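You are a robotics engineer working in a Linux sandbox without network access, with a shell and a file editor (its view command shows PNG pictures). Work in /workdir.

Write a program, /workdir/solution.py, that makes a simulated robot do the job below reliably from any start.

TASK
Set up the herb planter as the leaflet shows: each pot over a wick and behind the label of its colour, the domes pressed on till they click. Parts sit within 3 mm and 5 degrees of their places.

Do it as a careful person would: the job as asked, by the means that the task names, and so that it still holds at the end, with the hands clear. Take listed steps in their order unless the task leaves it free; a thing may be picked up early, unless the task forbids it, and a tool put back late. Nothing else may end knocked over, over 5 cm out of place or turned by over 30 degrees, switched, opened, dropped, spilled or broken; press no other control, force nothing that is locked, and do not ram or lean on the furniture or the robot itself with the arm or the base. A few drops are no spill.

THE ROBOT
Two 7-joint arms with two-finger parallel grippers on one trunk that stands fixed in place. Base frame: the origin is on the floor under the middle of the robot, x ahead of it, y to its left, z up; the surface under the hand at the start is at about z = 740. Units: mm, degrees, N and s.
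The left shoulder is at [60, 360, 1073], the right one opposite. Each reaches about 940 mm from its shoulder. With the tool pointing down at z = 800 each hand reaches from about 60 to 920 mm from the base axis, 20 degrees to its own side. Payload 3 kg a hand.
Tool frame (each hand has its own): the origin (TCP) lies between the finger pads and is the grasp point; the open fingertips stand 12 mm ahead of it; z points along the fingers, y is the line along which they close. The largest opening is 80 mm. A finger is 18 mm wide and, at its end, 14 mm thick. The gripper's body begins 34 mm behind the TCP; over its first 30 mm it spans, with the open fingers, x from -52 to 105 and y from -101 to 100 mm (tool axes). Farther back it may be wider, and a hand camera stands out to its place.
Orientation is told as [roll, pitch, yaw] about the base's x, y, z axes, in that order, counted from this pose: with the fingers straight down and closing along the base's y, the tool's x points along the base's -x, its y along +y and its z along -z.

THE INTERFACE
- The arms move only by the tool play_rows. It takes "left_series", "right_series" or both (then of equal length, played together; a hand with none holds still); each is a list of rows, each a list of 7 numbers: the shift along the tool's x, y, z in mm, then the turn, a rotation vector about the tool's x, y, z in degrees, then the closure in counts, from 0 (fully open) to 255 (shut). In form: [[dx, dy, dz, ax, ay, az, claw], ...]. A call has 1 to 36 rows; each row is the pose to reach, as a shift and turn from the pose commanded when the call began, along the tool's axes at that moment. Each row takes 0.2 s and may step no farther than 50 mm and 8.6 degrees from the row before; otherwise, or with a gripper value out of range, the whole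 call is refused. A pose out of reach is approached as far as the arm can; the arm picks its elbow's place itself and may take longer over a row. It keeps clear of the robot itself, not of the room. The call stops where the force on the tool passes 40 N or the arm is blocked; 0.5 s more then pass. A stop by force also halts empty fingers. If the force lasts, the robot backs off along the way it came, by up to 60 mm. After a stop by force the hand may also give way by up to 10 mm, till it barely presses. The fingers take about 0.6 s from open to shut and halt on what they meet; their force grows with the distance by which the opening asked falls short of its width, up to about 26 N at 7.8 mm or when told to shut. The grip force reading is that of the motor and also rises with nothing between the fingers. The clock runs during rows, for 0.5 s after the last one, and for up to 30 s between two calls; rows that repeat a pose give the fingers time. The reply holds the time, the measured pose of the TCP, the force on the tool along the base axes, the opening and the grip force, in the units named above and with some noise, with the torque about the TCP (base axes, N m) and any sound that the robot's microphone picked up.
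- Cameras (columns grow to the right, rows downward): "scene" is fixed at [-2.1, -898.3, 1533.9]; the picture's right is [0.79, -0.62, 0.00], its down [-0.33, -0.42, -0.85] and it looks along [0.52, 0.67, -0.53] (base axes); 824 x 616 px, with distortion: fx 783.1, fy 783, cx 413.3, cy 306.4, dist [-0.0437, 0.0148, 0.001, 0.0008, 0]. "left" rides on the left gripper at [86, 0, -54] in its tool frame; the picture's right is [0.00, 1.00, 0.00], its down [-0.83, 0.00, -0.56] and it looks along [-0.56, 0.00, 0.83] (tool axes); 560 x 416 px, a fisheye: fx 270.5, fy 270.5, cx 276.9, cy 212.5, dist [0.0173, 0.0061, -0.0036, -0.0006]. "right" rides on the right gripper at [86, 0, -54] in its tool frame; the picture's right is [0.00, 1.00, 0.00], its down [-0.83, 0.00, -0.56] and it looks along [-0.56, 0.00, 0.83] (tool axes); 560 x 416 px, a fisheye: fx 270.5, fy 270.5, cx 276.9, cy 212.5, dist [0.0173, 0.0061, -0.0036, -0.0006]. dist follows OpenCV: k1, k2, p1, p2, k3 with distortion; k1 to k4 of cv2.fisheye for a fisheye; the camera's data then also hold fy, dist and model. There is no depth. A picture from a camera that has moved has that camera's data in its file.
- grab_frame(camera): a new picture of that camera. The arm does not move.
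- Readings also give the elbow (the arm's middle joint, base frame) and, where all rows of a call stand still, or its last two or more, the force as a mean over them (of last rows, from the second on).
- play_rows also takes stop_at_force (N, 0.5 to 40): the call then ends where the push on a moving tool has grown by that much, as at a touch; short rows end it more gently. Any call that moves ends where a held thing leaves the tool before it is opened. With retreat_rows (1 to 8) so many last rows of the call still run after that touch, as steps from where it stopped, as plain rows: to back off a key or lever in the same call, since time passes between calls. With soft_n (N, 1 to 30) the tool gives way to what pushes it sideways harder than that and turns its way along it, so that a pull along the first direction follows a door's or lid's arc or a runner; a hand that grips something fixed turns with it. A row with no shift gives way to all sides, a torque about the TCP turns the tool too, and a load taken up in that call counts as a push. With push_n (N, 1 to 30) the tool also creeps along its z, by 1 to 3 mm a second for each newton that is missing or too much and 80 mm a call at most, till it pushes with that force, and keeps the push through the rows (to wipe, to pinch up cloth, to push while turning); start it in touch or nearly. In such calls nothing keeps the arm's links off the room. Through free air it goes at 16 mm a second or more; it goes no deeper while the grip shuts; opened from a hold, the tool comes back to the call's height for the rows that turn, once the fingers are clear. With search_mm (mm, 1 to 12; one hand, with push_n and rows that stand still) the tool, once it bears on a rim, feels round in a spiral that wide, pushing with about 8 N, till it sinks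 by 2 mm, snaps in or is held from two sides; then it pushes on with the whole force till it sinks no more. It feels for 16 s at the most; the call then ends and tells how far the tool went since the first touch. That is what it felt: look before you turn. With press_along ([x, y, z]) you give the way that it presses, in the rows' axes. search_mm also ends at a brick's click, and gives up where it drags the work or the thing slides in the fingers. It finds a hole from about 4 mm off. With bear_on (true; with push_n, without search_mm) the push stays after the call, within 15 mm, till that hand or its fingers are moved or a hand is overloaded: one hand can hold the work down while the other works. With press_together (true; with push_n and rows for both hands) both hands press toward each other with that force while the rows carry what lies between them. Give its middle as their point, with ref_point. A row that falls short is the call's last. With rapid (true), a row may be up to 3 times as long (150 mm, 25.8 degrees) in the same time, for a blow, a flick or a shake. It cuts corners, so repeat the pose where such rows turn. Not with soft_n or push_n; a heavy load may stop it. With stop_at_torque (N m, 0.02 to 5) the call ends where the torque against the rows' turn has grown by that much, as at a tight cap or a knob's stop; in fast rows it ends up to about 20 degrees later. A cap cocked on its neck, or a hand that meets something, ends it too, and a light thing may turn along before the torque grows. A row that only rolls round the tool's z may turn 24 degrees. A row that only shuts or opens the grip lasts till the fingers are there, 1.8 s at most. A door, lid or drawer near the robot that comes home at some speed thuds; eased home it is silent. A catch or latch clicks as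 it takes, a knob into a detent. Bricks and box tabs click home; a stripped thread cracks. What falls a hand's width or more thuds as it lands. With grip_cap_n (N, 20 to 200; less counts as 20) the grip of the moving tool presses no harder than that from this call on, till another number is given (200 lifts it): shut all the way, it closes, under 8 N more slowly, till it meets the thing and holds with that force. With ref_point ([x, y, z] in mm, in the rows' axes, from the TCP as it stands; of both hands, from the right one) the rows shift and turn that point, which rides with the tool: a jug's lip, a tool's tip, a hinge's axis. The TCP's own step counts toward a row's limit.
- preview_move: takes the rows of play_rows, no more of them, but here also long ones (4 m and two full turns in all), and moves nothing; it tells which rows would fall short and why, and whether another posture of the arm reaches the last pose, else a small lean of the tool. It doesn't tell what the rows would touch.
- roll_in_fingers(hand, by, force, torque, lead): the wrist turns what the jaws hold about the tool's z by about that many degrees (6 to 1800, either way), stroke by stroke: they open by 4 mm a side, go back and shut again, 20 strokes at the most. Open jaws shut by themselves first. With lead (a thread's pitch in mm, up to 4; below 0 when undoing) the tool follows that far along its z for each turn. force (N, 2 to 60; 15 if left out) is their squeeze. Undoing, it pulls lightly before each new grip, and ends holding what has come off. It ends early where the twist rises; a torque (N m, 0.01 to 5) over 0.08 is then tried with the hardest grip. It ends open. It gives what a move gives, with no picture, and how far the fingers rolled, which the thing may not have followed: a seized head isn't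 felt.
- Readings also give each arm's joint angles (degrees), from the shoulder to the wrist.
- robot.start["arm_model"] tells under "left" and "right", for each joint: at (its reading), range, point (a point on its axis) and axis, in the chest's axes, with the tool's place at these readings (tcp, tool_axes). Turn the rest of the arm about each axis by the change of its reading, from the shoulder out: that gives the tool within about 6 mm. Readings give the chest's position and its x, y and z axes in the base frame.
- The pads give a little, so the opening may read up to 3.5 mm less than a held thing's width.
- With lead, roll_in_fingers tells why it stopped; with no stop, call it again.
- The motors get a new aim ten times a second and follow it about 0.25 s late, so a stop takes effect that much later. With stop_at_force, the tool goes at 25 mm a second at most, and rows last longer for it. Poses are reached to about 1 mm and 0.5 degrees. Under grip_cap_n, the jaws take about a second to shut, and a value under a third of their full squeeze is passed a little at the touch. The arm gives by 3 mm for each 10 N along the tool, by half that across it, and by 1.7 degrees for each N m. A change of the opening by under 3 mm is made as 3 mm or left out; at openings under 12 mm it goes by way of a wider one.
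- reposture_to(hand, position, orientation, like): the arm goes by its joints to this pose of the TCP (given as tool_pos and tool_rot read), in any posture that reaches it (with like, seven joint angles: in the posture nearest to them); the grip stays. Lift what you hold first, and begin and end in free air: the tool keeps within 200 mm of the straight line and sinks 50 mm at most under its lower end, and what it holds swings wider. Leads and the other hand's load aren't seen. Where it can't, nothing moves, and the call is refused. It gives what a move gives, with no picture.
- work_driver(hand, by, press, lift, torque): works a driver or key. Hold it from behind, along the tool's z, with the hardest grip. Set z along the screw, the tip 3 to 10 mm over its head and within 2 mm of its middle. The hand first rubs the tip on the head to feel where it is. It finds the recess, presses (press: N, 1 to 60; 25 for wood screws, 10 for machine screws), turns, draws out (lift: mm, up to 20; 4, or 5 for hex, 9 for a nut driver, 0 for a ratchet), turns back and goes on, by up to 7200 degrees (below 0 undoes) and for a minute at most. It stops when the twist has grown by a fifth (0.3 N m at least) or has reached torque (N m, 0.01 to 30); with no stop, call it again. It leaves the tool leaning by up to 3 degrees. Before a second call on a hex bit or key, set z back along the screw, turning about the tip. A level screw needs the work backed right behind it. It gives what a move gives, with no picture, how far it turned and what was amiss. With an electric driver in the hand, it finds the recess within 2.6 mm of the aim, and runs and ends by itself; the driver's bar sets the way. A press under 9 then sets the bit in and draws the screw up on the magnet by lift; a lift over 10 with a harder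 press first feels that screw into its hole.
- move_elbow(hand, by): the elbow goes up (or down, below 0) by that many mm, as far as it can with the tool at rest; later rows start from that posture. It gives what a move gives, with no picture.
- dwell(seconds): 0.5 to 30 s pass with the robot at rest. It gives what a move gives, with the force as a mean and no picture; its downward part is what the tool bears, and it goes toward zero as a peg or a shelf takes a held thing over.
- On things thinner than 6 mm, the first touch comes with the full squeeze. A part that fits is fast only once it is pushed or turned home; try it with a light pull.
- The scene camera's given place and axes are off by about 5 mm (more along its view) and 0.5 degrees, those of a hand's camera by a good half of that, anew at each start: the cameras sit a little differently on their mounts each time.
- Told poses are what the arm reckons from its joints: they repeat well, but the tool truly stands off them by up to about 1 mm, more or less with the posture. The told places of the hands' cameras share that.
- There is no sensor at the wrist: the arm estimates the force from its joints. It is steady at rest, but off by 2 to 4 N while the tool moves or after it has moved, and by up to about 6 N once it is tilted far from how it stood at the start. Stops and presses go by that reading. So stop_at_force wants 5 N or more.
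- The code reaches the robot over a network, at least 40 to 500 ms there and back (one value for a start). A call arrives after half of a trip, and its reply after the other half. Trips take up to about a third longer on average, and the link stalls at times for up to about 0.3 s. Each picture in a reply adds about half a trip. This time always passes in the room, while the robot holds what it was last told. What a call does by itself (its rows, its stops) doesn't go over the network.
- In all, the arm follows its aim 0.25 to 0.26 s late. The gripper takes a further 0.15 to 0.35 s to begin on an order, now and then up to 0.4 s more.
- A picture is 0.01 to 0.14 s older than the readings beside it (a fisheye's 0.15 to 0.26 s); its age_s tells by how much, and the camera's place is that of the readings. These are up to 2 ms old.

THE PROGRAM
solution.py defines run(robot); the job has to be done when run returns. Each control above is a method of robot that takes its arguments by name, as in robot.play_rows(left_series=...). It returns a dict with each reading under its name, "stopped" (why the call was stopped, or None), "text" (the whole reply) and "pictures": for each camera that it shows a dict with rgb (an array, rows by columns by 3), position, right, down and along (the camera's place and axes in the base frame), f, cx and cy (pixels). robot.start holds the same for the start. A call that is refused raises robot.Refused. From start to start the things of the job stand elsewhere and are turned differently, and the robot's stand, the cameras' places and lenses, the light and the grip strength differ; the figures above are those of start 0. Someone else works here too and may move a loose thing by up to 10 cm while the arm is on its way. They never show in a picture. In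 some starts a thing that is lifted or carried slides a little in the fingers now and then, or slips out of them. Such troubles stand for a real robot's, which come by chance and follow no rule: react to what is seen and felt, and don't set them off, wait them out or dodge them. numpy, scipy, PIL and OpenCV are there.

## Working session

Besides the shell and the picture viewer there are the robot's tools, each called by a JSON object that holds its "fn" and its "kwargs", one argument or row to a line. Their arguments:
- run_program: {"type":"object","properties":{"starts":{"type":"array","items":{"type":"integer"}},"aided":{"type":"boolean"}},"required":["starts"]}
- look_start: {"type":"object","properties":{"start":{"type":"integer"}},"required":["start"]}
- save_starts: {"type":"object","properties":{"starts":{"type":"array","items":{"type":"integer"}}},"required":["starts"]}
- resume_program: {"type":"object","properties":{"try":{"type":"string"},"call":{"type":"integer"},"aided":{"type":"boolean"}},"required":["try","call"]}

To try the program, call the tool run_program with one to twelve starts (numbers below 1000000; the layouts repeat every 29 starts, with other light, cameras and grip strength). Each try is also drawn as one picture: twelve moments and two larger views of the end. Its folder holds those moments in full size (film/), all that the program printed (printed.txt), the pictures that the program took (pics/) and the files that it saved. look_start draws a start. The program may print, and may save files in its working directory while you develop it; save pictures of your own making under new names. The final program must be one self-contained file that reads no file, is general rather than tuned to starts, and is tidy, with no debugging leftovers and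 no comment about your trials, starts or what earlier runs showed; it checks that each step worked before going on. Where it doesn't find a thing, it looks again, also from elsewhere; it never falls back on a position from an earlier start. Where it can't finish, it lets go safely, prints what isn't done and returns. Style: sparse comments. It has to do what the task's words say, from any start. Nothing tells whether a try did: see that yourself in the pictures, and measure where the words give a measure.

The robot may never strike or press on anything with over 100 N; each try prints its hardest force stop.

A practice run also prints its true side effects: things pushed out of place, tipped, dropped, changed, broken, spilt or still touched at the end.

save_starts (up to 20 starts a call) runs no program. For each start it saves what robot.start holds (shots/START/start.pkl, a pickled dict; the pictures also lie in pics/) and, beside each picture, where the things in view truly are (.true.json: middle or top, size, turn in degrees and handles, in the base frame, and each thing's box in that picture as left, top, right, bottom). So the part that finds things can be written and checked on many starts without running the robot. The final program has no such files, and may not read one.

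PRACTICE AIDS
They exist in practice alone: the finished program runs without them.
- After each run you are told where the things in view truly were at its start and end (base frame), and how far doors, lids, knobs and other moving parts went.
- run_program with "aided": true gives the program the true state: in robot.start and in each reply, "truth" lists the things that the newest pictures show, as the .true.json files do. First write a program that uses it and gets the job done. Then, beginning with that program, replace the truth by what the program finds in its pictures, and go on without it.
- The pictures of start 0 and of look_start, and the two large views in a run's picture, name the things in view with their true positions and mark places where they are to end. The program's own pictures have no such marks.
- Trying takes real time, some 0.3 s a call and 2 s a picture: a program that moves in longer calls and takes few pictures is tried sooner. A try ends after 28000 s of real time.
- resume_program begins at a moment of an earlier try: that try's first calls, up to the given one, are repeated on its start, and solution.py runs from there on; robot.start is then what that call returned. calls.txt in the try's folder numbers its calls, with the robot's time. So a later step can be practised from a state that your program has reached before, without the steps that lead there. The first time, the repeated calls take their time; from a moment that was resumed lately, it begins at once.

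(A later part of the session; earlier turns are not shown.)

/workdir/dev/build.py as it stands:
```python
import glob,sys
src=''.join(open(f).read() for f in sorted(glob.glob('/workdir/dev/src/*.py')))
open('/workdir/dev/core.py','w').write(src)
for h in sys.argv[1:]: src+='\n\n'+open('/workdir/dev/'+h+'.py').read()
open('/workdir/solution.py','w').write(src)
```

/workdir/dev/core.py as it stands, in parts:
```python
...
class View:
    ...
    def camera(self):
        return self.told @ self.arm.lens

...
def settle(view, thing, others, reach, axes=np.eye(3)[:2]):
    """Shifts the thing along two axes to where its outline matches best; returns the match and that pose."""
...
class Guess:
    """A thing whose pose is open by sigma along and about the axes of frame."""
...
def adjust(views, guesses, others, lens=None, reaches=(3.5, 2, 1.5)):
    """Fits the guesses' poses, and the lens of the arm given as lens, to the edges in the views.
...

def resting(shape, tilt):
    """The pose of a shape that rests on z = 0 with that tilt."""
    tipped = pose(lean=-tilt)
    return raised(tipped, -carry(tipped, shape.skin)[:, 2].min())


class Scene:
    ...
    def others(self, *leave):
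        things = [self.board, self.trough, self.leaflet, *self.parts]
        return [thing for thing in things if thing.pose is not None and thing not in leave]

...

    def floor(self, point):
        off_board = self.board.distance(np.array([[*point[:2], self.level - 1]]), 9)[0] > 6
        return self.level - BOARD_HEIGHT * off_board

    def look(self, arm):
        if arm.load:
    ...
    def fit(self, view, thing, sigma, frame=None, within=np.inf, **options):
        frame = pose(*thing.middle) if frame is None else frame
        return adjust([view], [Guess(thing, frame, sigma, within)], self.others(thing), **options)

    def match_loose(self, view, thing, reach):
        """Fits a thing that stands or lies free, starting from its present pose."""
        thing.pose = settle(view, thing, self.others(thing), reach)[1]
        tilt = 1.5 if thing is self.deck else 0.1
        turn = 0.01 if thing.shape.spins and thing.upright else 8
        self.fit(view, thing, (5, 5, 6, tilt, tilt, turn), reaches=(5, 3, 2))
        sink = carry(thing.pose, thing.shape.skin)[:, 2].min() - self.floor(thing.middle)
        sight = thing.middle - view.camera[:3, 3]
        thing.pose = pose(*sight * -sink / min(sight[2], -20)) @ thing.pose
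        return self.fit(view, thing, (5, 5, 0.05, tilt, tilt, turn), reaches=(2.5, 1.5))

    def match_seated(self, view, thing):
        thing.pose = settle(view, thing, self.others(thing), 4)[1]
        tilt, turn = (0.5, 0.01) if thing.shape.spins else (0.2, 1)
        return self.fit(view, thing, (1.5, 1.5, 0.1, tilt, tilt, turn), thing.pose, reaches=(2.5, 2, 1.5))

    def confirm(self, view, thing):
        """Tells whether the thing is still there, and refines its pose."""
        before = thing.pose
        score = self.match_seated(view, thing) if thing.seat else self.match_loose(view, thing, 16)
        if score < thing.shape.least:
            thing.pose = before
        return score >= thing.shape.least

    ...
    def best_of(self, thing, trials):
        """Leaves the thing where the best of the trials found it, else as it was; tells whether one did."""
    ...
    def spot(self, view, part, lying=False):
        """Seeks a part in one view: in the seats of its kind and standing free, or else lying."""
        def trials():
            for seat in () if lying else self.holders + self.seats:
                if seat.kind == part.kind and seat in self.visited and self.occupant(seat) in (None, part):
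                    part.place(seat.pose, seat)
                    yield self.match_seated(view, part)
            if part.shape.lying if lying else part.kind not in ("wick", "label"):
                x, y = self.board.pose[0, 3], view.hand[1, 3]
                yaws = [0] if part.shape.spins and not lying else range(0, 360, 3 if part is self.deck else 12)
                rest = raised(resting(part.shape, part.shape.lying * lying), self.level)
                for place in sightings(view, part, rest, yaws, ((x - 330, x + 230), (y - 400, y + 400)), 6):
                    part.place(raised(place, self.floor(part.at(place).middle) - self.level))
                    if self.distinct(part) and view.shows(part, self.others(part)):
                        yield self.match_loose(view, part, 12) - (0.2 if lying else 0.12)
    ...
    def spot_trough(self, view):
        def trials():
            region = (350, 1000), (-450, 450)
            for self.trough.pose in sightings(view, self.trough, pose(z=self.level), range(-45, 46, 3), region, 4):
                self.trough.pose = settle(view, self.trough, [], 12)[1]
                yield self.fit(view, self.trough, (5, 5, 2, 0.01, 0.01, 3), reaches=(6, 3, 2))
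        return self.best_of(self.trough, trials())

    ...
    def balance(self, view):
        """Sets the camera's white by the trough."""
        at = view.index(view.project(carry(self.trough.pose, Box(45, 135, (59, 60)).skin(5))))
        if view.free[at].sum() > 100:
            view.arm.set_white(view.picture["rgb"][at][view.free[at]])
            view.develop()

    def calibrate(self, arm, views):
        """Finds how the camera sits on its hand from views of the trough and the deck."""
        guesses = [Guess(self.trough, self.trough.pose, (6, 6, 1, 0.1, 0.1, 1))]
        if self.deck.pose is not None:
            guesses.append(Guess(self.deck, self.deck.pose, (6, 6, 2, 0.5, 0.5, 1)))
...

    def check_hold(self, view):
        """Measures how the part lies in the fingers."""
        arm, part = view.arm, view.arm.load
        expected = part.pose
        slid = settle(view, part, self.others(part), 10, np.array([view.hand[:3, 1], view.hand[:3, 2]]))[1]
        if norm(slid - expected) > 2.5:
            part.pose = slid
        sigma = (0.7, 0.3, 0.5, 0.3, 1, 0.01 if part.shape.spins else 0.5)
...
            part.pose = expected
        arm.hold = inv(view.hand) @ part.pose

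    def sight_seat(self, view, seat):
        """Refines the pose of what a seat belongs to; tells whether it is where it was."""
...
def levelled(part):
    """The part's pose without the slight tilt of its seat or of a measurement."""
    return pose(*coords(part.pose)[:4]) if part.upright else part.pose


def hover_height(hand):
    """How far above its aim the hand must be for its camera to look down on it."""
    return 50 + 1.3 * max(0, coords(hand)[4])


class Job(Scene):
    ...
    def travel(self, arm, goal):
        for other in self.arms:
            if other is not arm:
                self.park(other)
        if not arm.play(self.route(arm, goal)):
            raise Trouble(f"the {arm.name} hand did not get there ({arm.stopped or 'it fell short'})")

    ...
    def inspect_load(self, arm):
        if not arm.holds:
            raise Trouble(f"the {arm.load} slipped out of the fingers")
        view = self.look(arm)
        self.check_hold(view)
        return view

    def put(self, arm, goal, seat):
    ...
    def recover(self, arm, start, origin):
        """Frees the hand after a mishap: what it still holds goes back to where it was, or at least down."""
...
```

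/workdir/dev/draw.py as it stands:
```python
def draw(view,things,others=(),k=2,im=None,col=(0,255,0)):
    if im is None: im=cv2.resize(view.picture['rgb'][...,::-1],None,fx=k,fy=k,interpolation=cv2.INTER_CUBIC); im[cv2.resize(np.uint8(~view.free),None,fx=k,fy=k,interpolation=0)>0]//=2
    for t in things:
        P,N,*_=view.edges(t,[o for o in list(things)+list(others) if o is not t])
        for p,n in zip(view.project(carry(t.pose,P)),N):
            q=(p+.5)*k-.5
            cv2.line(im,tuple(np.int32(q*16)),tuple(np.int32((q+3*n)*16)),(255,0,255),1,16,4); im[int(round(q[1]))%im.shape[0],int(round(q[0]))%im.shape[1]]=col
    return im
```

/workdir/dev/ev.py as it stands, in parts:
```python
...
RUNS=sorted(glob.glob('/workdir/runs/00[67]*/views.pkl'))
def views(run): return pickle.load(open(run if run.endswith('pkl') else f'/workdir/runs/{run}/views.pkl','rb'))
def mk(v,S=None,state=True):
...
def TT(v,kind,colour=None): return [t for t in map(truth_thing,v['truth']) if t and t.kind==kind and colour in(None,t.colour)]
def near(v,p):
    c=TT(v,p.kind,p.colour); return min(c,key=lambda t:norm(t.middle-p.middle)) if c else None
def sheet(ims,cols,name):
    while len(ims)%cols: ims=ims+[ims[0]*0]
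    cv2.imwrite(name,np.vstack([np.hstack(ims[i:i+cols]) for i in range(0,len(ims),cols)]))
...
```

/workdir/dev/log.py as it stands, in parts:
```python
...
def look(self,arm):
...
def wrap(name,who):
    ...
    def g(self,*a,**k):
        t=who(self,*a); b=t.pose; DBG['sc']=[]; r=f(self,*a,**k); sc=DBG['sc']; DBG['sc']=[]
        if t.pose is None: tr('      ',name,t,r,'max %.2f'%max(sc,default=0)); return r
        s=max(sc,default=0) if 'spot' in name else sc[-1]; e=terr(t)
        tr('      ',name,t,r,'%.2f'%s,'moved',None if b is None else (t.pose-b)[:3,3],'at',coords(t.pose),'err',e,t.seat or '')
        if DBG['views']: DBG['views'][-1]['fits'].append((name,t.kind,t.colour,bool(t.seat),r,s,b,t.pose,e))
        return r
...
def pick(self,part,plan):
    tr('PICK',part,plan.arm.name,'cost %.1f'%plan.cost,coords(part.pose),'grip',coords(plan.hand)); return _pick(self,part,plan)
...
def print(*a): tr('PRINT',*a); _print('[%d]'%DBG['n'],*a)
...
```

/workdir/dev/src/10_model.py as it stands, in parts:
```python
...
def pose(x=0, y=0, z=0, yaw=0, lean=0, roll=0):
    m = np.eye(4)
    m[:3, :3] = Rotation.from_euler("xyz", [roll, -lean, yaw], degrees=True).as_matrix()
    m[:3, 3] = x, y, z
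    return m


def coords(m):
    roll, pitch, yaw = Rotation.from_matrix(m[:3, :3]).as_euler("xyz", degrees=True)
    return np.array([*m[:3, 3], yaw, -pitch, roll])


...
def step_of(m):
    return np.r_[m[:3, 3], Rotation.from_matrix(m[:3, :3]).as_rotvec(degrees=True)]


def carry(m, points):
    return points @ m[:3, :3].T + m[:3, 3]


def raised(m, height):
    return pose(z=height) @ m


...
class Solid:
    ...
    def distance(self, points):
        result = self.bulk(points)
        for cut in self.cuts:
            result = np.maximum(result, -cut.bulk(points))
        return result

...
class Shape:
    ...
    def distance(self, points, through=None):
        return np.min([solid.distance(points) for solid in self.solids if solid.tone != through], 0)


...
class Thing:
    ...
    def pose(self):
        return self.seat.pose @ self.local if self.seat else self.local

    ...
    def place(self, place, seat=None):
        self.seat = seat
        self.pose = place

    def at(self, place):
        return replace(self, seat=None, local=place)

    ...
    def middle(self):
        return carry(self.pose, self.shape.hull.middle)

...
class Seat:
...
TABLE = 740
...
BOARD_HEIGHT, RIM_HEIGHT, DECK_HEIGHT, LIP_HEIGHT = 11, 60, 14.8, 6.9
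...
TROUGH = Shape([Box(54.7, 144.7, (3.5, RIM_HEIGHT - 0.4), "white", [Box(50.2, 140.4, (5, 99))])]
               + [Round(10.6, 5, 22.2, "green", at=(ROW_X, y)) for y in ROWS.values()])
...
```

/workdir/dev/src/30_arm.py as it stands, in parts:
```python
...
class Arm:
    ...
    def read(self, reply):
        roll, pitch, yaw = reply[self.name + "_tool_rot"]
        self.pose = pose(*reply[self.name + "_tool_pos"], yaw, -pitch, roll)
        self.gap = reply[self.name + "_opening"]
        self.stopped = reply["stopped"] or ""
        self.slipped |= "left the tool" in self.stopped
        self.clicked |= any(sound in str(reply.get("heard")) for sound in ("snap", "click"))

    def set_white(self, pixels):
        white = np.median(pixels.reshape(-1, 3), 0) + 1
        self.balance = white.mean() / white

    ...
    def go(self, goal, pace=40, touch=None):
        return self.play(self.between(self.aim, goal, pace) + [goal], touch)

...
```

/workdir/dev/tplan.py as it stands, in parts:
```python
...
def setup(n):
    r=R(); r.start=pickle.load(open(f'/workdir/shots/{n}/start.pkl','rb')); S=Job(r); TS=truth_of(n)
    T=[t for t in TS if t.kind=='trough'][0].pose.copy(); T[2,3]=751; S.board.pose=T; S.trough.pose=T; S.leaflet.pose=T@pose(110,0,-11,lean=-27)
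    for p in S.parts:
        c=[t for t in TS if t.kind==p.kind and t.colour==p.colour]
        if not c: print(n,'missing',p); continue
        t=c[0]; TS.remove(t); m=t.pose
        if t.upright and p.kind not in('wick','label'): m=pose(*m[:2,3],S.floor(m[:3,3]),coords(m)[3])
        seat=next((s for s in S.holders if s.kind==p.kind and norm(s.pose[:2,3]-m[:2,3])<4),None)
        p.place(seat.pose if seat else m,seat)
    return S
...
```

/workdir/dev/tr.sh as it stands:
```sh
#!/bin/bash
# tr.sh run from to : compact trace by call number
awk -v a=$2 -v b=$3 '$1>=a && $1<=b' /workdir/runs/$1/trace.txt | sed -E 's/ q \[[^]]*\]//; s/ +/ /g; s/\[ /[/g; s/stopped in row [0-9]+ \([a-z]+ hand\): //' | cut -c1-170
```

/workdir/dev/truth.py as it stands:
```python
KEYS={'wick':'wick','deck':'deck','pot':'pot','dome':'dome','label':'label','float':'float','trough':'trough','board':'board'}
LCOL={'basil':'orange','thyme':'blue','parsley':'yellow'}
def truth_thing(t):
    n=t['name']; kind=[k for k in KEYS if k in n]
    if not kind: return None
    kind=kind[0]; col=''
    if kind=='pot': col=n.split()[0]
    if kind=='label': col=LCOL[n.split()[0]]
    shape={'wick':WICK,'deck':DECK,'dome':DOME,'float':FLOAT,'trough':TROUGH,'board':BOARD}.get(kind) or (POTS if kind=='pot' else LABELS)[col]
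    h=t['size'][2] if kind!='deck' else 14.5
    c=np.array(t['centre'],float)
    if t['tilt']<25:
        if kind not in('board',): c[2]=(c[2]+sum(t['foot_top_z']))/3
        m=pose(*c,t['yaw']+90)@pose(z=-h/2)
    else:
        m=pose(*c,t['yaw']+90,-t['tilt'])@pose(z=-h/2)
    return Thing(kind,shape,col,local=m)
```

```bash
cd /workdir/dev; cat > edit.py <<'EOF'
def sub(f,a,b,n=1):
    f='/workdir/dev/src/'+{'m':'10_model','v':'20_vision','a':'30_arm','s':'35_scene','p':'40_plan','j':'50_job'}[f]+'.py'
    s=open(f).read(); assert s.count(a)==n,(f,a,s.count(a))
    open(f,'w').write(s.replace(a,b))
EOF
python3 - <<'EOF'
from edit import sub
sub('s','''    def floor(self, point):
        off_board = self.board.distance(np.array([[*point[:2], self.level - 1]]), 9)[0] > 6
        return self.level - BOARD_HEIGHT * off_board

''','')
sub('s','''        self.fit(view, thing, (5, 5, 6, tilt, tilt, turn), reaches=(5, 3, 2))
        sink = carry(thing.pose, thing.shape.skin)[:, 2].min() - self.floor(thing.middle)
        sight = thing.middle - view.camera[:3, 3]
        thing.pose = pose(*sight * -sink / min(sight[2], -20)) @ thing.pose
        return self.fit(view, thing, (5, 5, 0.05, tilt, tilt, turn), reaches=(2.5, 1.5))

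    def match_seated(self, view, thing):
        thing.pose = settle(view, thing, self.others(thing), 4)[1]
''','''        self.fit(view, thing, (5, 5, 6, tilt, tilt, turn), reaches=(5, 3, 2))
        free, sight = thing.pose, thing.middle - view.camera[:3, 3]
        foot, best = carry(free, thing.shape.skin)[:, 2].min(), (0, free)
        for floor in (self.level, self.level - BOARD_HEIGHT):
            thing.pose = pose(*sight * (floor - foot) / min(sight[2], -20)) @ free
            off_board = self.board.distance(np.array([[*thing.middle[:2], self.level - 1]]), 9)[0]
            if off_board < 7 if floor == self.level else off_board > 0:
                score = self.fit(view, thing, (5, 5, 0.05, tilt, tilt, turn), reaches=(2.5, 1.5))
                best = (score, thing.pose) if score > best[0] else best
        score, thing.pose = best
        return score

    def match_seated(self, view, thing):
        thing.pose = thing.seat.pose
        thing.pose = settle(view, thing, self.others(thing), 5)[1]
''')
sub('s','''                    part.place(raised(place, self.floor(part.at(place).middle) - self.level))
''','''                    part.place(place)
''')
sub('s','''        guesses = [Guess(self.trough, self.trough.pose, (6, 6, 1, 0.1, 0.1, 1))]
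        if self.deck.pose is not None:
            guesses.append(Guess(self.deck, self.deck.pose, (6, 6, 2, 0.5, 0.5, 1)))
        return adjust(views, guesses, [], lens=arm, reaches=(7, 4, 3, 2, 1.5)) > TROUGH.least
''','''        def fit(height, reaches):
            guesses = [Guess(self.trough, self.trough.pose, (6, 6, height, 0.01, 0.01, 1))]
            if self.deck.pose is not None:
                guesses.append(Guess(self.deck, self.deck.pose, (6, 6, 2, 0.5, 0.5, 1)))
            return adjust(views, guesses, [], lens=arm, reaches=reaches) > TROUGH.least

        agree = fit(3, (7, 4, 3))
        # The table's stated height is finer than what the pictures tell, unless they clearly differ.
        excess = self.trough.pose[2, 3] - TABLE - BOARD_HEIGHT
        if abs(excess) < 6:
            self.trough.pose = raised(self.trough.pose, -excess)
        return agree and fit(0.01, (4, 3, 2, 1.5))
''')
EOF
sed -i 's/S.floor(m\[:3,3\])/751-11*(t.middle[2]-t.shape.hull.middle[2]<746)/' tplan.py
python3 build.py truth log
cat > e9.py <<'EOF'
from ev import *
from ev import _r
np.set_printoptions(precision=1,floatmode='fixed',sign=' ')
ALL=[]
runs=sys.argv[1:] or RUNS+sorted(glob.glob('/workdir/runs/009*/views.pkl'))
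for run in runs:
    V=views(run); rn=run[14:-10]; S=Job(_r); T=TT(V[0],'trough')[0].pose; T[2,3]=751; k=5 if rn<'008' else 4
    S.board.pose=T; S.trough.pose=T@pose(3,-2); S.leaflet.pose=T@pose(105,0,-11,lean=-27); cal={}
    for a,i0 in ((0,0),(1,k)):
        arm=S.arms[a]; arm.set_white(cv2.imdecode(V[i0]['pic']['rgb'],1)[-20:-4,200:-200]); vs=[mk(V[i0],S,False)[1]]; S.spot_trough(vs[0]); S.balance(vs[0]); S.spot(vs[0],S.deck)
        vs+=[mk(V[i],S,False)[1] for i in range(i0+1,i0+4)]
        ok=S.calibrate(arm,vs); cal[arm.name]=arm.lens,arm.balance,coords(inv(T)@S.trough.pose)[:4],ok
    E={'left':[],'right':[]}; prev=None
    for v in V:
        if v['tag']=='pick<pick' and prev!='pick<pick':
            v=dict(v); v['lens'],v['balance']=cal[v['arm']][:2]; S2,view=mk(v); p=S2.parts[v['part']]; t=near(v,p); S2.board.pose=T
            if t is not None and norm(t.middle-p.middle)<15 and S2.confirm(view,p): E[v['arm']].append(carry(pose(yaw=-coords(view.hand)[3]),p.middle-t.middle)[:2])
        prev=v['tag']
    for a in E:
        e=np.array(E[a]); ALL+=list(e); print(rn[4:],a[0],int(cal[a][3]),'lens',step_of(cal[a][0]),'T',cal[a][2],'hover err',np.median(e,0),e.std(0),len(e),flush=True)
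print('rms',np.sqrt((np.array(ALL)**2).mean(0)))
EOF
time python3 e9.py
```

```text
start5 l 1 lens [ 2.5 -0.7 -0.5  0.1 -0.0  0.3] T [ 0.2 -0.7 -0.0 -0.3] hover err [ 0.2  0.3] [ 0.3  0.1] 6
start5 r 1 lens [ 0.0  1.6 -2.4 -0.4  0.0  0.4] T [-0.5 -0.3  0.0  0.1] hover err [-0.5 -0.4] [ 0.2  0.2] 9
start0 l 1 lens [-0.3 -1.3 -0.2 -0.2 -0.2  0.2] T [-0.9 -0.6  0.0 -0.2] hover err [-0.0  0.0] [ 0.3  0.2] 9
start0 r 1 lens [-1.5  0.1 -0.5 -0.3  0.1  0.1] T [-0.8 -0.1  0.0 -0.2] hover err [-0.4  0.4] [ 0.2  0.1] 8
start10 l 1 lens [ 2.6 -2.4  2.5 -0.1 -0.1  0.0] T [-0.2  0.1  0.0 -0.2] hover err [ 0.4  0.7] [ 0.3  0.2] 9
start10 r 1 lens [ 0.4 -1.1  6.3  0.1 -0.1  0.2] T [ 0.7  1.3  0.0 -0.1] hover err [ 1.8  1.3] [ 0.4  0.3] 7
start11 l 1 lens [ 1.2  0.3  4.7 -0.2 -0.2  0.3] T [-0.7  0.1  0.0 -0.3] hover err [-0.4  0.9] [ 0.3  0.2] 4
start11 r 1 lens [-3.5 -0.8 -2.5  0.0  0.3 -0.6] T [ 0.1  0.7 -0.0  0.2] hover err [ 0.4 -0.1] [ 0.6  0.2] 9
start2 l 1 lens [ 4.6  3.0 -5.9 -0.2 -0.5  0.8] T [-0.2 -2.5 -0.0 -0.9] hover err [ 2.2  0.2] [ 0.5  0.8] 6
start2 r 1 lens [-0.5  0.3 -3.3  0.0  0.3  0.2] T [ 0.2 -0.7 -0.0  0.0] hover err [ 0.2 -1.1] [ 0.7  0.5] 9
start21 l 1 lens [ 0.3  0.3 -1.9  0.3 -0.0 -0.1] T [ 0.6 -1.0 -0.0 -0.1] hover err [ 1.6  0.0] [ 0.2  0.4] 4
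start21 r 1 lens [-0.1 -2.5  3.4  0.4  0.2  0.1] T [ 0.2  0.1 -0.0  0.1] hover err [ 0.6 -0.1] [ 0.3  0.1] 10
start25 l 1 lens [-1.0 -3.7 -0.7 -0.2  0.3 -0.0] T [-0.8 -0.2  0.0 -0.3] hover err [-0.4  0.2] [ 0.4  0.1] 8
start25 r 1 lens [ 1.1  1.5  0.5  0.1  0.0 -0.3] T [-0.4  0.7 -0.0  0.0] hover err [ 0.1  0.3] [ 0.4  0.3] 6
start6 l 1 lens [-1.5  0.5  4.2 -0.0 -0.1  0.0] T [-0.2 -1.0  0.0 -0.0] hover err [-0.2 -0.7] [ 0.5  0.3] 6
start6 r 1 lens [-1.8 -0.0 -3.2  0.2  0.3 -0.2] T [-0.9  0.7 -0.0  0.2] hover err [-0.7 -0.3] [ 0.6  0.2] 7
start9 l 1 lens [-0.6 -1.9  4.9 -0.2 -0.3  0.2] T [-0.5 -1.3 -0.0  0.0] hover err [-0.6 -1.2] [ 0.7  0.3] 9
start9 r 1 lens [ 2.6  0.4 -5.2 -0.0  0.2 -0.1] T [ 0.7 -0.6  0.0 -0.3] hover err [ 0.9 -0.3] [ 0.6  0.1] 5
start34 l 1 lens [-3.1 -2.0  3.4 -0.1  0.5 -0.7] T [ 0.8 -0.6  0.0  0.6] hover err [ 0.9 -1.5] [ 0.2  0.3] 3
start34 r 1 lens [-0.1  0.1  3.3 -0.1  0.0  0.1] T [ 0.5 -0.7 -0.0 -0.4] hover err [ 0.6 -0.1] [ 0.1  0.2] 6
start39 l 1 lens [-2.9  2.6 -2.1 -0.0  0.2 -0.1] T [ 0.6 -0.5 -0.0  0.2] hover err [ 1.1 -0.4] [ 0.3  0.2] 9
start39 r 1 lens [ 2.1 -0.7 -2.4  0.2 -0.1 -0.4] T [ 0.8 -0.5 -0.0  0.0] hover err [ 0.5 -1.1] [ 0.4  0.3] 7
rms [ 0.9  0.7]
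real	1m9.440s
user	1m22.014s
sys	0m0.887s
```

```bash
cd /workdir/dev; python3 - <<'EOF'
from edit import sub
sub('v','[[3, 3, 3, 0.4, 0.4, 0.4]]','[[2.5, 2.5, 4, 0.3, 0.3, 0.3]]')
sub('j','''    def put(self, arm, goal, seat):
        part, depth, offset = arm.load, seat.depth, inv(seat.pose) @ goal

        def hand(height):
            return raised(seat.pose @ offset @ inv(arm.hold), height)

        hover = depth + hover_height(hand(0)) - 15
        self.travel(arm, hand(hover))
        view = self.inspect_load(arm)
        if not self.sight_seat(view, seat) and seat.base is self.trough and self.spot_trough(view):
            self.travel(arm, hand(hover))
        self.visited.add(seat)
        heading = pose(yaw=coords(hand(0))[3])
        for forward, sideways in ((0, 0), (0, 0), (1.3, 0), (-1.3, 0), (0, 1.3), (0, -1.3), (2.6, 0), (-2.6, 0)):
            shift = pose(*carry(heading, np.array([forward, sideways, 0])))
            arm.go(hand(depth + 11), pace=10)
            self.sight_seat(self.inspect_load(arm), seat)
''','''    def put(self, arm, seat, offset):
        part, depth = arm.load, seat.depth

        def hand(height):
            return raised(seat.pose @ offset @ inv(arm.hold), height)

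        hover = depth + hover_height(hand(0)) - 15
        self.travel(arm, hand(hover))
        self.sight_seat(self.inspect_load(arm), seat)
        self.travel(arm, hand(hover)) if norm((hand(hover) - arm.aim)[:3, 3]) > 10 else None
        self.visited.add(seat)
        heading = pose(yaw=coords(hand(0))[3])
        for forward, sideways in ((0, 0), (0, 0), (1.5, 0), (-1.5, 0), (0, 1.5), (0, -1.5), (3, 0), (-3, 0)):
            shift = pose(*carry(heading, np.array([forward, sideways, 0])))
            arm.go(hand(depth + 11), pace=10)
            self.sight_seat(self.inspect_load(arm), seat)
''')
sub('j','''        self.travel(arm, hand(hover)) if norm((hand(hover) - arm.aim)[:3, 3]) > 10 else None
''','''        if norm((hand(hover) - arm.aim)[:3, 3]) > 10:
            self.travel(arm, hand(hover))
''')
sub('j','''    def recover(self, arm, start, origin):''','''    def recover(self, arm, origin, offset):''')
sub('j','self.put(arm, start, origin)','self.put(arm, origin, offset)')
sub('j','''        start = levelled(part)
        origin = part.seat or Seat(part.kind, self.board, inv(self.board.pose) @ start)
        try:
            self.pick(part, plan)
            self.put(plan.arm, plan.goal, seat)
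        except Trouble:
            self.recover(plan.arm, start, origin)
            raise
''','''        arm, offset = plan.arm, inv(seat.pose) @ plan.goal
        origin = part.seat or Seat(part.kind, self.board, inv(self.board.pose) @ levelled(part))
        back = inv(origin.pose) @ levelled(part)
        if part is self.deck:
            self.travel(arm, raised(plan.goal @ plan.hand, 90))
            self.sight_seat(self.look(arm), seat)
        try:
            self.pick(part, plan)
            self.put(arm, seat, offset)
        except Trouble:
            self.recover(arm, origin, back)
            raise
''')
sub('s','''        """Refines the pose of what a seat belongs to; tells whether it is where it was."""
        base, before = seat.base, seat.base.pose
        turn, within = (0.5, np.inf) if seat.kind == "deck" else (0.05, 65)
        score = self.fit(view, base, (1.5, 1.5, 0.02, 0.01, 0.01, turn), seat.pose, within, reaches=(5, 3, 2))
        if score < 0.35:
            base.pose = before
        return score >= 0.35
''','''        """Refines the pose of what a seat belongs to, unless the deck in the hand hides it."""
        if view.arm.load is self.deck:
            return
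        base, before = seat.base, seat.base.pose
        turn, within = (0.5, np.inf) if seat.kind == "deck" else (0.05, 65)
        if self.fit(view, base, (1.5, 1.5, 0.02, 0.01, 0.01, turn), seat.pose, within, reaches=(5, 3, 2)) < 0.35:
            base.pose = before
            if base is self.trough:
                self.spot_trough(view)
''')
EOF
sed -i "s/s=max(sc,default=0) if 'spot' in name else sc\[-1\]/s=max(sc,default=0) if 'spot' in name or name=='confirm' and not t.seat else (sc or [0])[-1]/" log.py
python3 build.py truth log; cd ..; dev/tr.sh 009_start39 96 400 | grep "PICK\|PRESS\|False\|check_hold\|sight_seat" | awk '{$2="";print}' | sed -E 's/at \[[^]]*\]//; s/None //' | awk '/PICK/{printf "\n%s",$0;next}{a[0]=$0; if(/PRESS|False/) printf "\n   %s\n   %s\n   %s",p2,p1,$0; p2=p1;p1=$0}' | cut -c1-130
```

```text
   106  check_hold wick 0.61 moved [0.1 -0. 0.2]  err [2.6 -1.4 -2.7]
   106  sight_seat trough True 0.57 moved [1. -0.6 0. ]  err [4.1 -2.2 -2.3]
   109  PRESS wick wick of the orange row True short -0.4
112  PICK deck left cost 22.9 [603. 42.1 748.8 173.3 -0. 0.2] grip [15. -17.5 18. 180. -15. 0. ]
   126  check_hold deck 0.49 moved [1.1 -3.6 -3. ]  err [0.3 -3.7 -4.4]
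   126  sight_seat trough True 0.74 moved [-0.1 -1.9 0. ]  err [1.1 -4.6 -2.3]
   129  PRESS deck deck True short -2.1
132  PICK yellow pot left cost 11.1 [631. 278.7 748.7 -0. -0. -0. ] grip [0. 0. 59. 0. 15. 0.]
   146  check_hold yellow pot 0.62 moved [-0.3 -0.2 -0.3]  err [1.2 -0.8 -0.9]
   146  sight_seat deck True 0.87 moved [-0.4 -0.1 0. ]  err [0.7 -0.8 -1.6] deck
   149  PRESS yellow pot pot of the yellow row True short 0.6
152  PICK blue pot left cost 9.7 [733.1 274.3 748.8 0. -0.1 0. ] grip [0. 0. 59. -20. 10. 0.]
   165  check_hold blue pot 0.68 moved [0.1 0.1 -0.1]  err [0.8 -1.2 -1.1]
   165  sight_seat deck True 0.87 moved [-0. 0.1 0. ]  err [0.5 -1.1 -1.6] deck
   168  PRESS blue pot pot of the blue row True short 0.5
171  PICK orange pot left cost 8.1 [681.9 374.5 748.8 -0. -0.2 -0.3] grip [0. 0. 59. -30. 5. 0.]
   184  check_hold orange pot 0.81 moved [0.1 0.2 -0.1]  err [0.4 -0.8 -0.9]
   184  sight_seat deck True 0.93 moved [0.4 -0.1 0. ]  err [0.4 -0.8 -1.6] deck
   187  PRESS orange pot pot of the orange row True short 0.5
190  PICK dome left cost 8.8 [641.5 -177.5 748.8 0. 0.1 -0.1] grip [0. 0. 59. -40. 10. -0.]
   203  check_hold dome 0.43 moved [1.3 0.1 0.4]  err [3.2 -0.8 -2.1]
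   203  sight_seat orange pot True 0.64 moved [-0. 0.3 0. ]  err [1.5 -0.7 -1.7] pot of the orange row
   207  PRESS dome dome of the orange row True short -0.9
210  PICK dome right cost 5.5 [750.4 -179.6 748.7 -0. 0.1 0. ] grip [0. 0. 59. 20. -0. 0.]
   220  check_hold dome 0.59 moved [0. 0.4 -0.7]  err [1. -0.5 -2.7]
   222  check_hold dome 0.75 moved [0.3 -0.1 0.9]  err [0.7 0.5 -2. ]
   222  sight_seat board False 0.00 moved [0. 0. 0.]  err [70.8 -0. 8.5]
   222  sight_seat board False 0.00 moved [0. 0. 0.]  err [70.8 -0. 8.5]
   224  check_hold dome 0.65 moved [-0. -0.4 0. ]  err [0.1 -0.5 -1.8]
   224  sight_seat board False 0.00 moved [0. 0. 0.]  err [70.8 -0. 8.5]
   224  check_hold dome 0.65 moved [-0. -0.4 0. ]  err [0.1 -0.5 -1.8]
   224  sight_seat board False 0.00 moved [0. 0. 0.]  err [70.8 -0. 8.5]
   227  PRESS dome dome True short 1.2
230  PICK dome left cost 7.9 [641.4 55.1 748.8 20.2 0.2 -0.1] grip [0. 0. 59. -50. 15. 0.]
   244  check_hold dome 0.42 moved [0.1 0.3 0.5]  err [2.5 -0.9 -2.1]
   244  sight_seat blue pot True 0.58 moved [0.7 -0. 0. ]  err [1.8 -1.3 -1.7] pot of the blue row
   248  PRESS dome dome of the blue row True short 0.2
251  PICK dome right cost 10.0 [616.5 -286.8 748.7 0. 0. -0. ] grip [0. 0. 59. 10. 15. -0.]
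   265  check_hold dome 0.51 moved [-0.1 -0.1 -0.6]  err [2.2 1.3 -3.9]
   265  sight_seat yellow pot True 0.68 moved [-0.7 -0.1 0. ]  err [1.2 -0. -1.6] pot of the yellow row
   269  PRESS dome dome of the yellow row True short -1.6
272  PICK float right cost 3.4 [790. -300.5 748.7 0. 0.1 -0.1] grip [0. 0. 66.5 10. -0. 0. ]
   285  check_hold float 0.90 moved [-0. -0.5 0.3]  err [0.8 -0.9 -1.8]
   285  sight_seat board True 0.89 moved [0.2 -0.3 0. ]  err [69.2 -1.2 8.5]
   288  PRESS float float True short -0.3
291  PICK orange label right cost 17.0 [823.1 -219.1 752.5 0.2 0.2 -0.1] grip [0. 0. 41. 0. 35. 0.]
   302  check_hold orange label 0.74 moved [0.5 -0.2 0.2]  err [2.7 -0.2 -1.4]
   302  sight_seat deck True 0.80 moved [0.1 0.3 0. ]  err [2.8 -0.2 -1.6] deck
   305  PRESS orange label label of the orange row True short 0.6
308  PICK blue label right cost 14.6 [823.8 -291.1 752.7 0.3 0.1 -0.2] grip [0. 0. 41. 0. 15. 0.]
   319  check_hold blue label 0.69 moved [0.1 0.3 0.5]  err [2.3 -0.7 -2.2]
   319  sight_seat deck True 0.93 moved [0.1 0.8 0. ]  err [1.4 0.3 -1.6] deck
   322  PRESS blue label label of the blue row True short 0.3
325  PICK yellow label right cost 16.7 [823.1 -147.4 752.3 0.7 0.2 -0.2] grip [0. 0. 41. 0. 15. 0.]
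   336  check_hold yellow label 0.62 moved [0.1 0.2 -0.2]  err [1.2 -0.2 -2. ]
   336  sight_seat deck True 0.98 moved [-0.2 -0.1 -0. ]  err [0.4 -0.4 -1.6] deck
   339  PRESS yellow label label of the yellow row True short 0.0
342  PICK float right cost 9.6 [730.4 -266.4 749.4 0.2 0.6 -0.4] grip [0. 0. 66.5 40. 20. 0. ]
   353  check_hold float 0.92 moved [-0. -0.2 0.1]  err [1.3 0.4 -1.8]
   353  sight_seat deck True 0.85 moved [-0.2 0.1 -0. ]  err [0.6 -0.5 -1.6] deck
   356  PRESS float float True short -0.2
```

```bash
cd /workdir; dev/tr.sh 009_start39 112 132 | grep -v "travel"; cd dev; cat > x.py <<'EOF'
from ev import *
V=views('009_start39'); ims=[]
I=[i for i,v in enumerate(V) if v['load']==3]
for i in I[1:3]:
    v=dict(V[i]); S,view=mk(v); print(i,coords(S.deck.pose),[t for t in v['truth'] if 'deck' in t['name']])
    im=draw(view,[S.deck],k=2); S.check_hold(view); print(coords(S.deck.pose))
    ims.append(draw(view,[S.deck],k=2,im=im,col=(255,255,0))[100:760])
sheet([cv2.resize(i,None,fx=.85,fy=.85,interpolation=cv2.INTER_AREA) for i in ims],2,'/tmp/a.png')
EOF
python3 x.py
```

```text
112 184 LOOK 32 fill<insist left
112 184 confirm wick True 0.77 moved [-1.1 0.4 0. ] at [808.7 147.2 754.5 10.2 -0.2 -0.3] err [1.8 -0.6 -2.3] wick of the orange row
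112 184 PICK deck left cost 22.9 [603. 42.1 748.8 173.3 -0. 0.2] grip [15. -17.5 18. 180. -15. 0. ]
114 187 LOOK 33 pick<pick left
114 187 confirm deck True 0.69 moved [0.1 -0.3 0.1] at [603.1 41.8 748.9 172.5 -0.1 0.4] err [1.1 -1.2 -2.2] 
114 187 confirm dome True 0.56 moved [0.7 -1.5 0. ] at [641.5 -177.5 748.8 0. 0.1 -0.1] err [1.5 -3.5 -2.1] 
115 189 l pick 3 [590.6 61.1 792.9 -7.5 -15. 0. ] miss [-0.4 0.7 -0.2] gap 33.8 F [1. 0.2 -1.3] OK 
116 189 LOOK 34 pick<pick left
116 189 confirm deck True 0.63 moved [-0. -0.3 -0.1] at [603.1 41.5 748.8 172.4 0.2 0.3] err [1.2 -1.5 -2.2] 
117 191 l pick 2 [590.6 60.8 786.8 -7.6 -15. 0. ] miss [0.3 0.2 -0.1] gap 33.8 F [1.1 2.1 0.7] OK 
118 192 l pick 5 [590.6 60.8 766.8 -7.6 -15. 0. ] miss [-0.1 -0.7 -0. ] gap 33.8 F [-1.3 2.5 -0.1] OK 
119 194 l pick 3 [590.6 60.8 766.8 -7.6 -15. 0. ] miss [-0.1 -0.7 -0. ] gap 21.8 F [-1.5 2.5 -0.5] OK 
120 197 l pick 11 [590.6 60.8 832.8 -7.6 -15. 0. ] miss [-0.1 -0.4 0.3] gap 21.8 F [0.1 0.4 -2.3] OK 
121 197 LOOK 35 inspect_load<pick left
121 197 check_hold deck None 0.88 moved [-0.9 -0. 1.1] at [602.2 41.1 816.2 172.8 -0.2 -0.1] err [0.2 0.1 -1.2] 
124 205 LOOK 36 inspect_load<put left
124 205 check_hold deck None 0.54 moved [-0.6 -0.2 -0.1] at [793.7 52.3 842.9 0.4 0.4 -0.2] err [-1.3 0.3 -1.1] 
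124 205 sight_seat trough True 0.60 moved [-2.9 -0.5 -0. ] at [792.2 51.2 748.7 -0.5 0.1 -0.1] err [1.2 -2.7 -2.3] 
125 207 l put 4 [806.7 33.6 836.6 179.1 -14.8 0.1] miss [0. -0.5 -0.4] gap 21.8 F [-1.1 1.3 0. ] OK 
126 207 LOOK 37 inspect_load<put left
126 207 check_hold deck None 0.49 moved [1.1 -3.6 -3. ] at [793.2 47.2 816.4 -0.6 -0.5 -0.2] err [0.3 -3.7 -4.4] 
126 207 sight_seat trough True 0.74 moved [-0.1 -1.9 0. ] at [792.2 49.3 748.7 -0.5 0.1 -0.1] err [1.1 -4.6 -2.3] 
127 209 l put 2 [805.3 35.3 834.7 179.1 -15.3 -0.1] miss [0.3 0.3 0.2] gap 21.8 F [-0.1 2.3 -0.2] OK 
128 211 l press 7 [805.3 35.3 817.8 179.1 -15.3 -0.1] miss [0.6 0.1 1.9] gap 21.8 F [-0.2 2.2 3.5] OK 
129 212 l press 2 [805.3 35.3 819.7 179.1 -15.3 -0.1] miss [0.5 0.1 0. ] gap 21.8 F [-0.6 2.2 0.7] OK 
129 212 PRESS deck deck True short -2.1
130 214 l let_go 3 [805.3 35.3 819.7 179.1 -15.3 -0.1] miss [0.6 0. 0. ] gap 30.9 F [0.2 1.2 0.2] OK 
131 216 l let_go 6 [805.3 35.3 869.7 179.1 -15.3 -0.1] miss [-0. -0.1 -0.1] gap 30.9 F [-0.7 0.7 1.1] OK 
132 216 LOOK 38 fill<insist left
132 216 confirm deck True 0.77 moved [1.5 3.8 0.6] at [793.5 53.2 802.4 -0.6 0.1 -0. ] err [0.5 0.2 -1.7] deck
132 216 PICK yellow pot left cost 11.1 [631. 278.7 748.7 -0. -0. -0. ] grip [0. 0. 59. 0. 15. 0.]
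36 [794.4  52.5 843.    0.4  -0.2  -0.2] [{'name': 'oak deck', 'centre': [795.0, 52.0, 851.0], 'size': [290.0, 110.0, 15.0], 'yaw': -90.0, 'tilt': 0, 'foot_top_z': [844.0, 859.0]}]
[793.7  52.3 842.9   0.4   0.4  -0.2]
37 [792.1  50.8 819.4  -0.5   0.1   0.1] [{'name': 'oak deck', 'centre': [793.0, 51.0, 828.0], 'size': [290.0, 110.0, 15.0], 'yaw': -91.0, 'tilt': 0, 'foot_top_z': [820.0, 836.0]}]
[793.2  47.2 816.4  -0.6  -0.5  -0.2]
```

View /tmp/a.png

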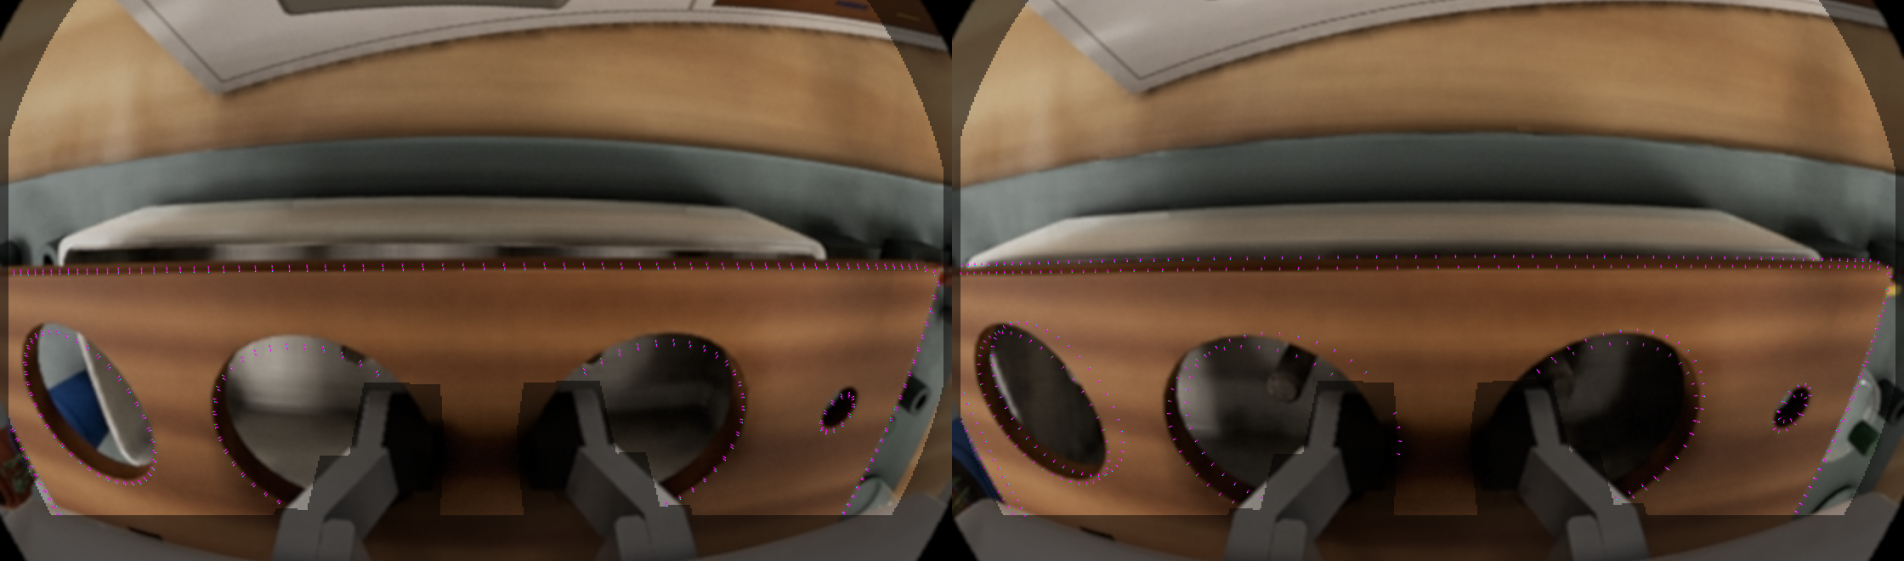

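```bash
cd /workdir/dev; python3 - <<'EOF'
from edit import sub
sub('s','''        arm, part = view.arm, view.arm.load
        expected = part.pose
        slid = settle(view, part, self.others(part), 10, np.array([view.hand[:3, 1], view.hand[:3, 2]]))[1]
        if norm(slid - expected) > 2.5:
            part.pose = slid
        sigma = (0.7, 0.3, 0.5, 0.3, 1, 0.01 if part.shape.spins else 0.5)
        if self.fit(view, part, sigma, view.hand) < 0.3:
            part.pose = expected
        arm.hold = inv(view.hand) @ part.pose
''','''        part = view.arm.load
        expected, sigma = part.pose, (0.7, 0.3, 0.5, 0.3, 1, 0.01 if part.shape.spins else 0.5)

        def trials():
            yield self.fit(view, part, sigma, view.hand, reaches=RE)
            part.pose = settle(view, part.at(expected), self.others(part), 10, view.hand[:3, 1:3].T)[1]
            yield self.fit(view, part, sigma, view.hand, reaches=RE) - 0.1
        self.best_of(part, trials())
        view.arm.hold = inv(view.hand) @ part.pose
''')
sub('s','''def resting(''','''RE = (7, 4, 2)
def resting(''')
EOF
python3 build.py truth log
sed -i 's/^ALL=\[\]/ALL=[]; OUT={}/; s/^    E={/    OUT[rn]=cal\n    E={/' e9.py; echo "pickle.dump(OUT,open('/tmp/cal.pkl','wb'))" >> e9.py; python3 e9.py | tail -1
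cat > e10.py <<'EOF'
from ev import *
import core,collections
np.set_printoptions(precision=2,floatmode='fixed',sign=' ')
CAL=pickle.load(open('/tmp/cal.pkl','rb'))
core.RE=eval(sys.argv[1]); res=collections.defaultdict(list); rng=np.random.default_rng(0)
_adj=core.adjust; L=[]
def adj(*a,**k):
    s=_adj(*a,**k); L.append(s); return s
core.adjust=adj
for rn,cal in CAL.items():
    V=views(rn)[:100]; E=collections.defaultdict(list); seen=collections.Counter()
    for i,v in enumerate(V):
        if v['tag'].startswith('inspect') and v['load'] is not None:
            seen[v['load']]+=1
            if seen[v['load']] not in(2,3): continue
            v=dict(v); v['lens'],v['balance']=cal[v['arm']][:2]; S,view=mk(v); p=view.arm.load; t=near(v,p)
            if t is None or norm(t.middle-p.middle)>15: continue
            d=t.middle-p.middle+rng.normal(0,.6,3)*[1,1,.5]; p.pose=pose(*d)@p.pose; L.clear(); S.check_hold(view)
            tip=carry(p.pose,np.zeros(3))-carry(pose(*t.middle-p.middle)@p.pose,np.zeros(3))
            E[v['arm']].append((p.kind,i,max(L),len(L),carry(pose(yaw=-coords(view.hand)[3]),p.middle-t.middle)))
    for a,l in E.items():
        m=np.median([x[4] for x in l],0)
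        for k,i,s,n,e in l:
            res[k].append((s,n,*(e-m)))
            if norm(e-m)>2.5: print(rn,i,k,'%.2f'%s,n,e-m)
for k,a in sorted(res.items()):
    a=np.array(a); print(k,len(a),'score %.2f min %.2f'%(np.median(a[:,0]),a[:,0].min()),'2nd %.2f'%(a[:,1]>1).mean(),'mean',a[:,2:].mean(0),'sd',a[:,2:].std(0))
EOF
(python3 e10.py "(7,4,2)" > /tmp/a.txt &  python3 e10.py "(3.5,2,1.5)" > /tmp/b.txt; wait); cat /tmp/a.txt /tmp/b.txt
```

```text
rms [ 0.9  0.7]
007_start10 73 dome 0.51 2 [-2.60 -0.51  1.84]
deck 22 score 0.85 min 0.78 2nd 0.14 mean [-0.44 -0.04 -0.05] sd [ 0.54  0.40  0.23]
dome 60 score 0.51 min 0.34 2nd 0.97 mean [ 0.18 -0.00 -0.22] sd [ 0.80  0.40  0.55]
float 16 score 0.82 min 0.67 2nd 0.25 mean [-0.25 -0.18  0.08] sd [ 0.43  0.39  0.31]
label 59 score 0.65 min 0.45 2nd 0.83 mean [ 0.05  0.06 -0.01] sd [ 0.64  0.41  0.30]
pot 60 score 0.76 min 0.56 2nd 0.20 mean [-0.15  0.03 -0.02] sd [ 0.34  0.34  0.21]
wick 66 score 0.80 min 0.58 2nd 0.20 mean [ 0.08  0.04  0.18] sd [ 0.47  0.30  0.51]
007_start10 61 dome 0.72 1 [ 1.99 -0.61 -1.50]
007_start10 73 dome 0.51 2 [-2.55 -0.54  1.59]
deck 22 score 0.85 min 0.71 2nd 0.14 mean [-0.39 -0.07 -0.08] sd [ 0.55  0.47  0.24]
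dome 60 score 0.52 min 0.38 2nd 0.95 mean [ 0.11  0.04 -0.07] sd [ 0.70  0.35  0.54]
float 16 score 0.82 min 0.67 2nd 0.25 mean [-0.18 -0.21  0.11] sd [ 0.48  0.41  0.51]
label 59 score 0.65 min 0.48 2nd 0.81 mean [ 0.13  0.04 -0.04] sd [ 0.69  0.43  0.29]
pot 60 score 0.77 min 0.57 2nd 0.23 mean [-0.13  0.00 -0.04] sd [ 0.35  0.36  0.23]
wick 66 score 0.81 min 0.59 2nd 0.32 mean [ 0.06  0.02  0.13] sd [ 0.54  0.29  0.57]
```

```bash
cd /workdir/dev; python3 - <<'EOF'
from edit import sub
sub('s','RE = (7, 4, 2)\n','')
sub('s','reaches=RE','reaches=(7, 4, 2)',2)
EOF
python3 build.py truth log
```

```text
(no output)
```

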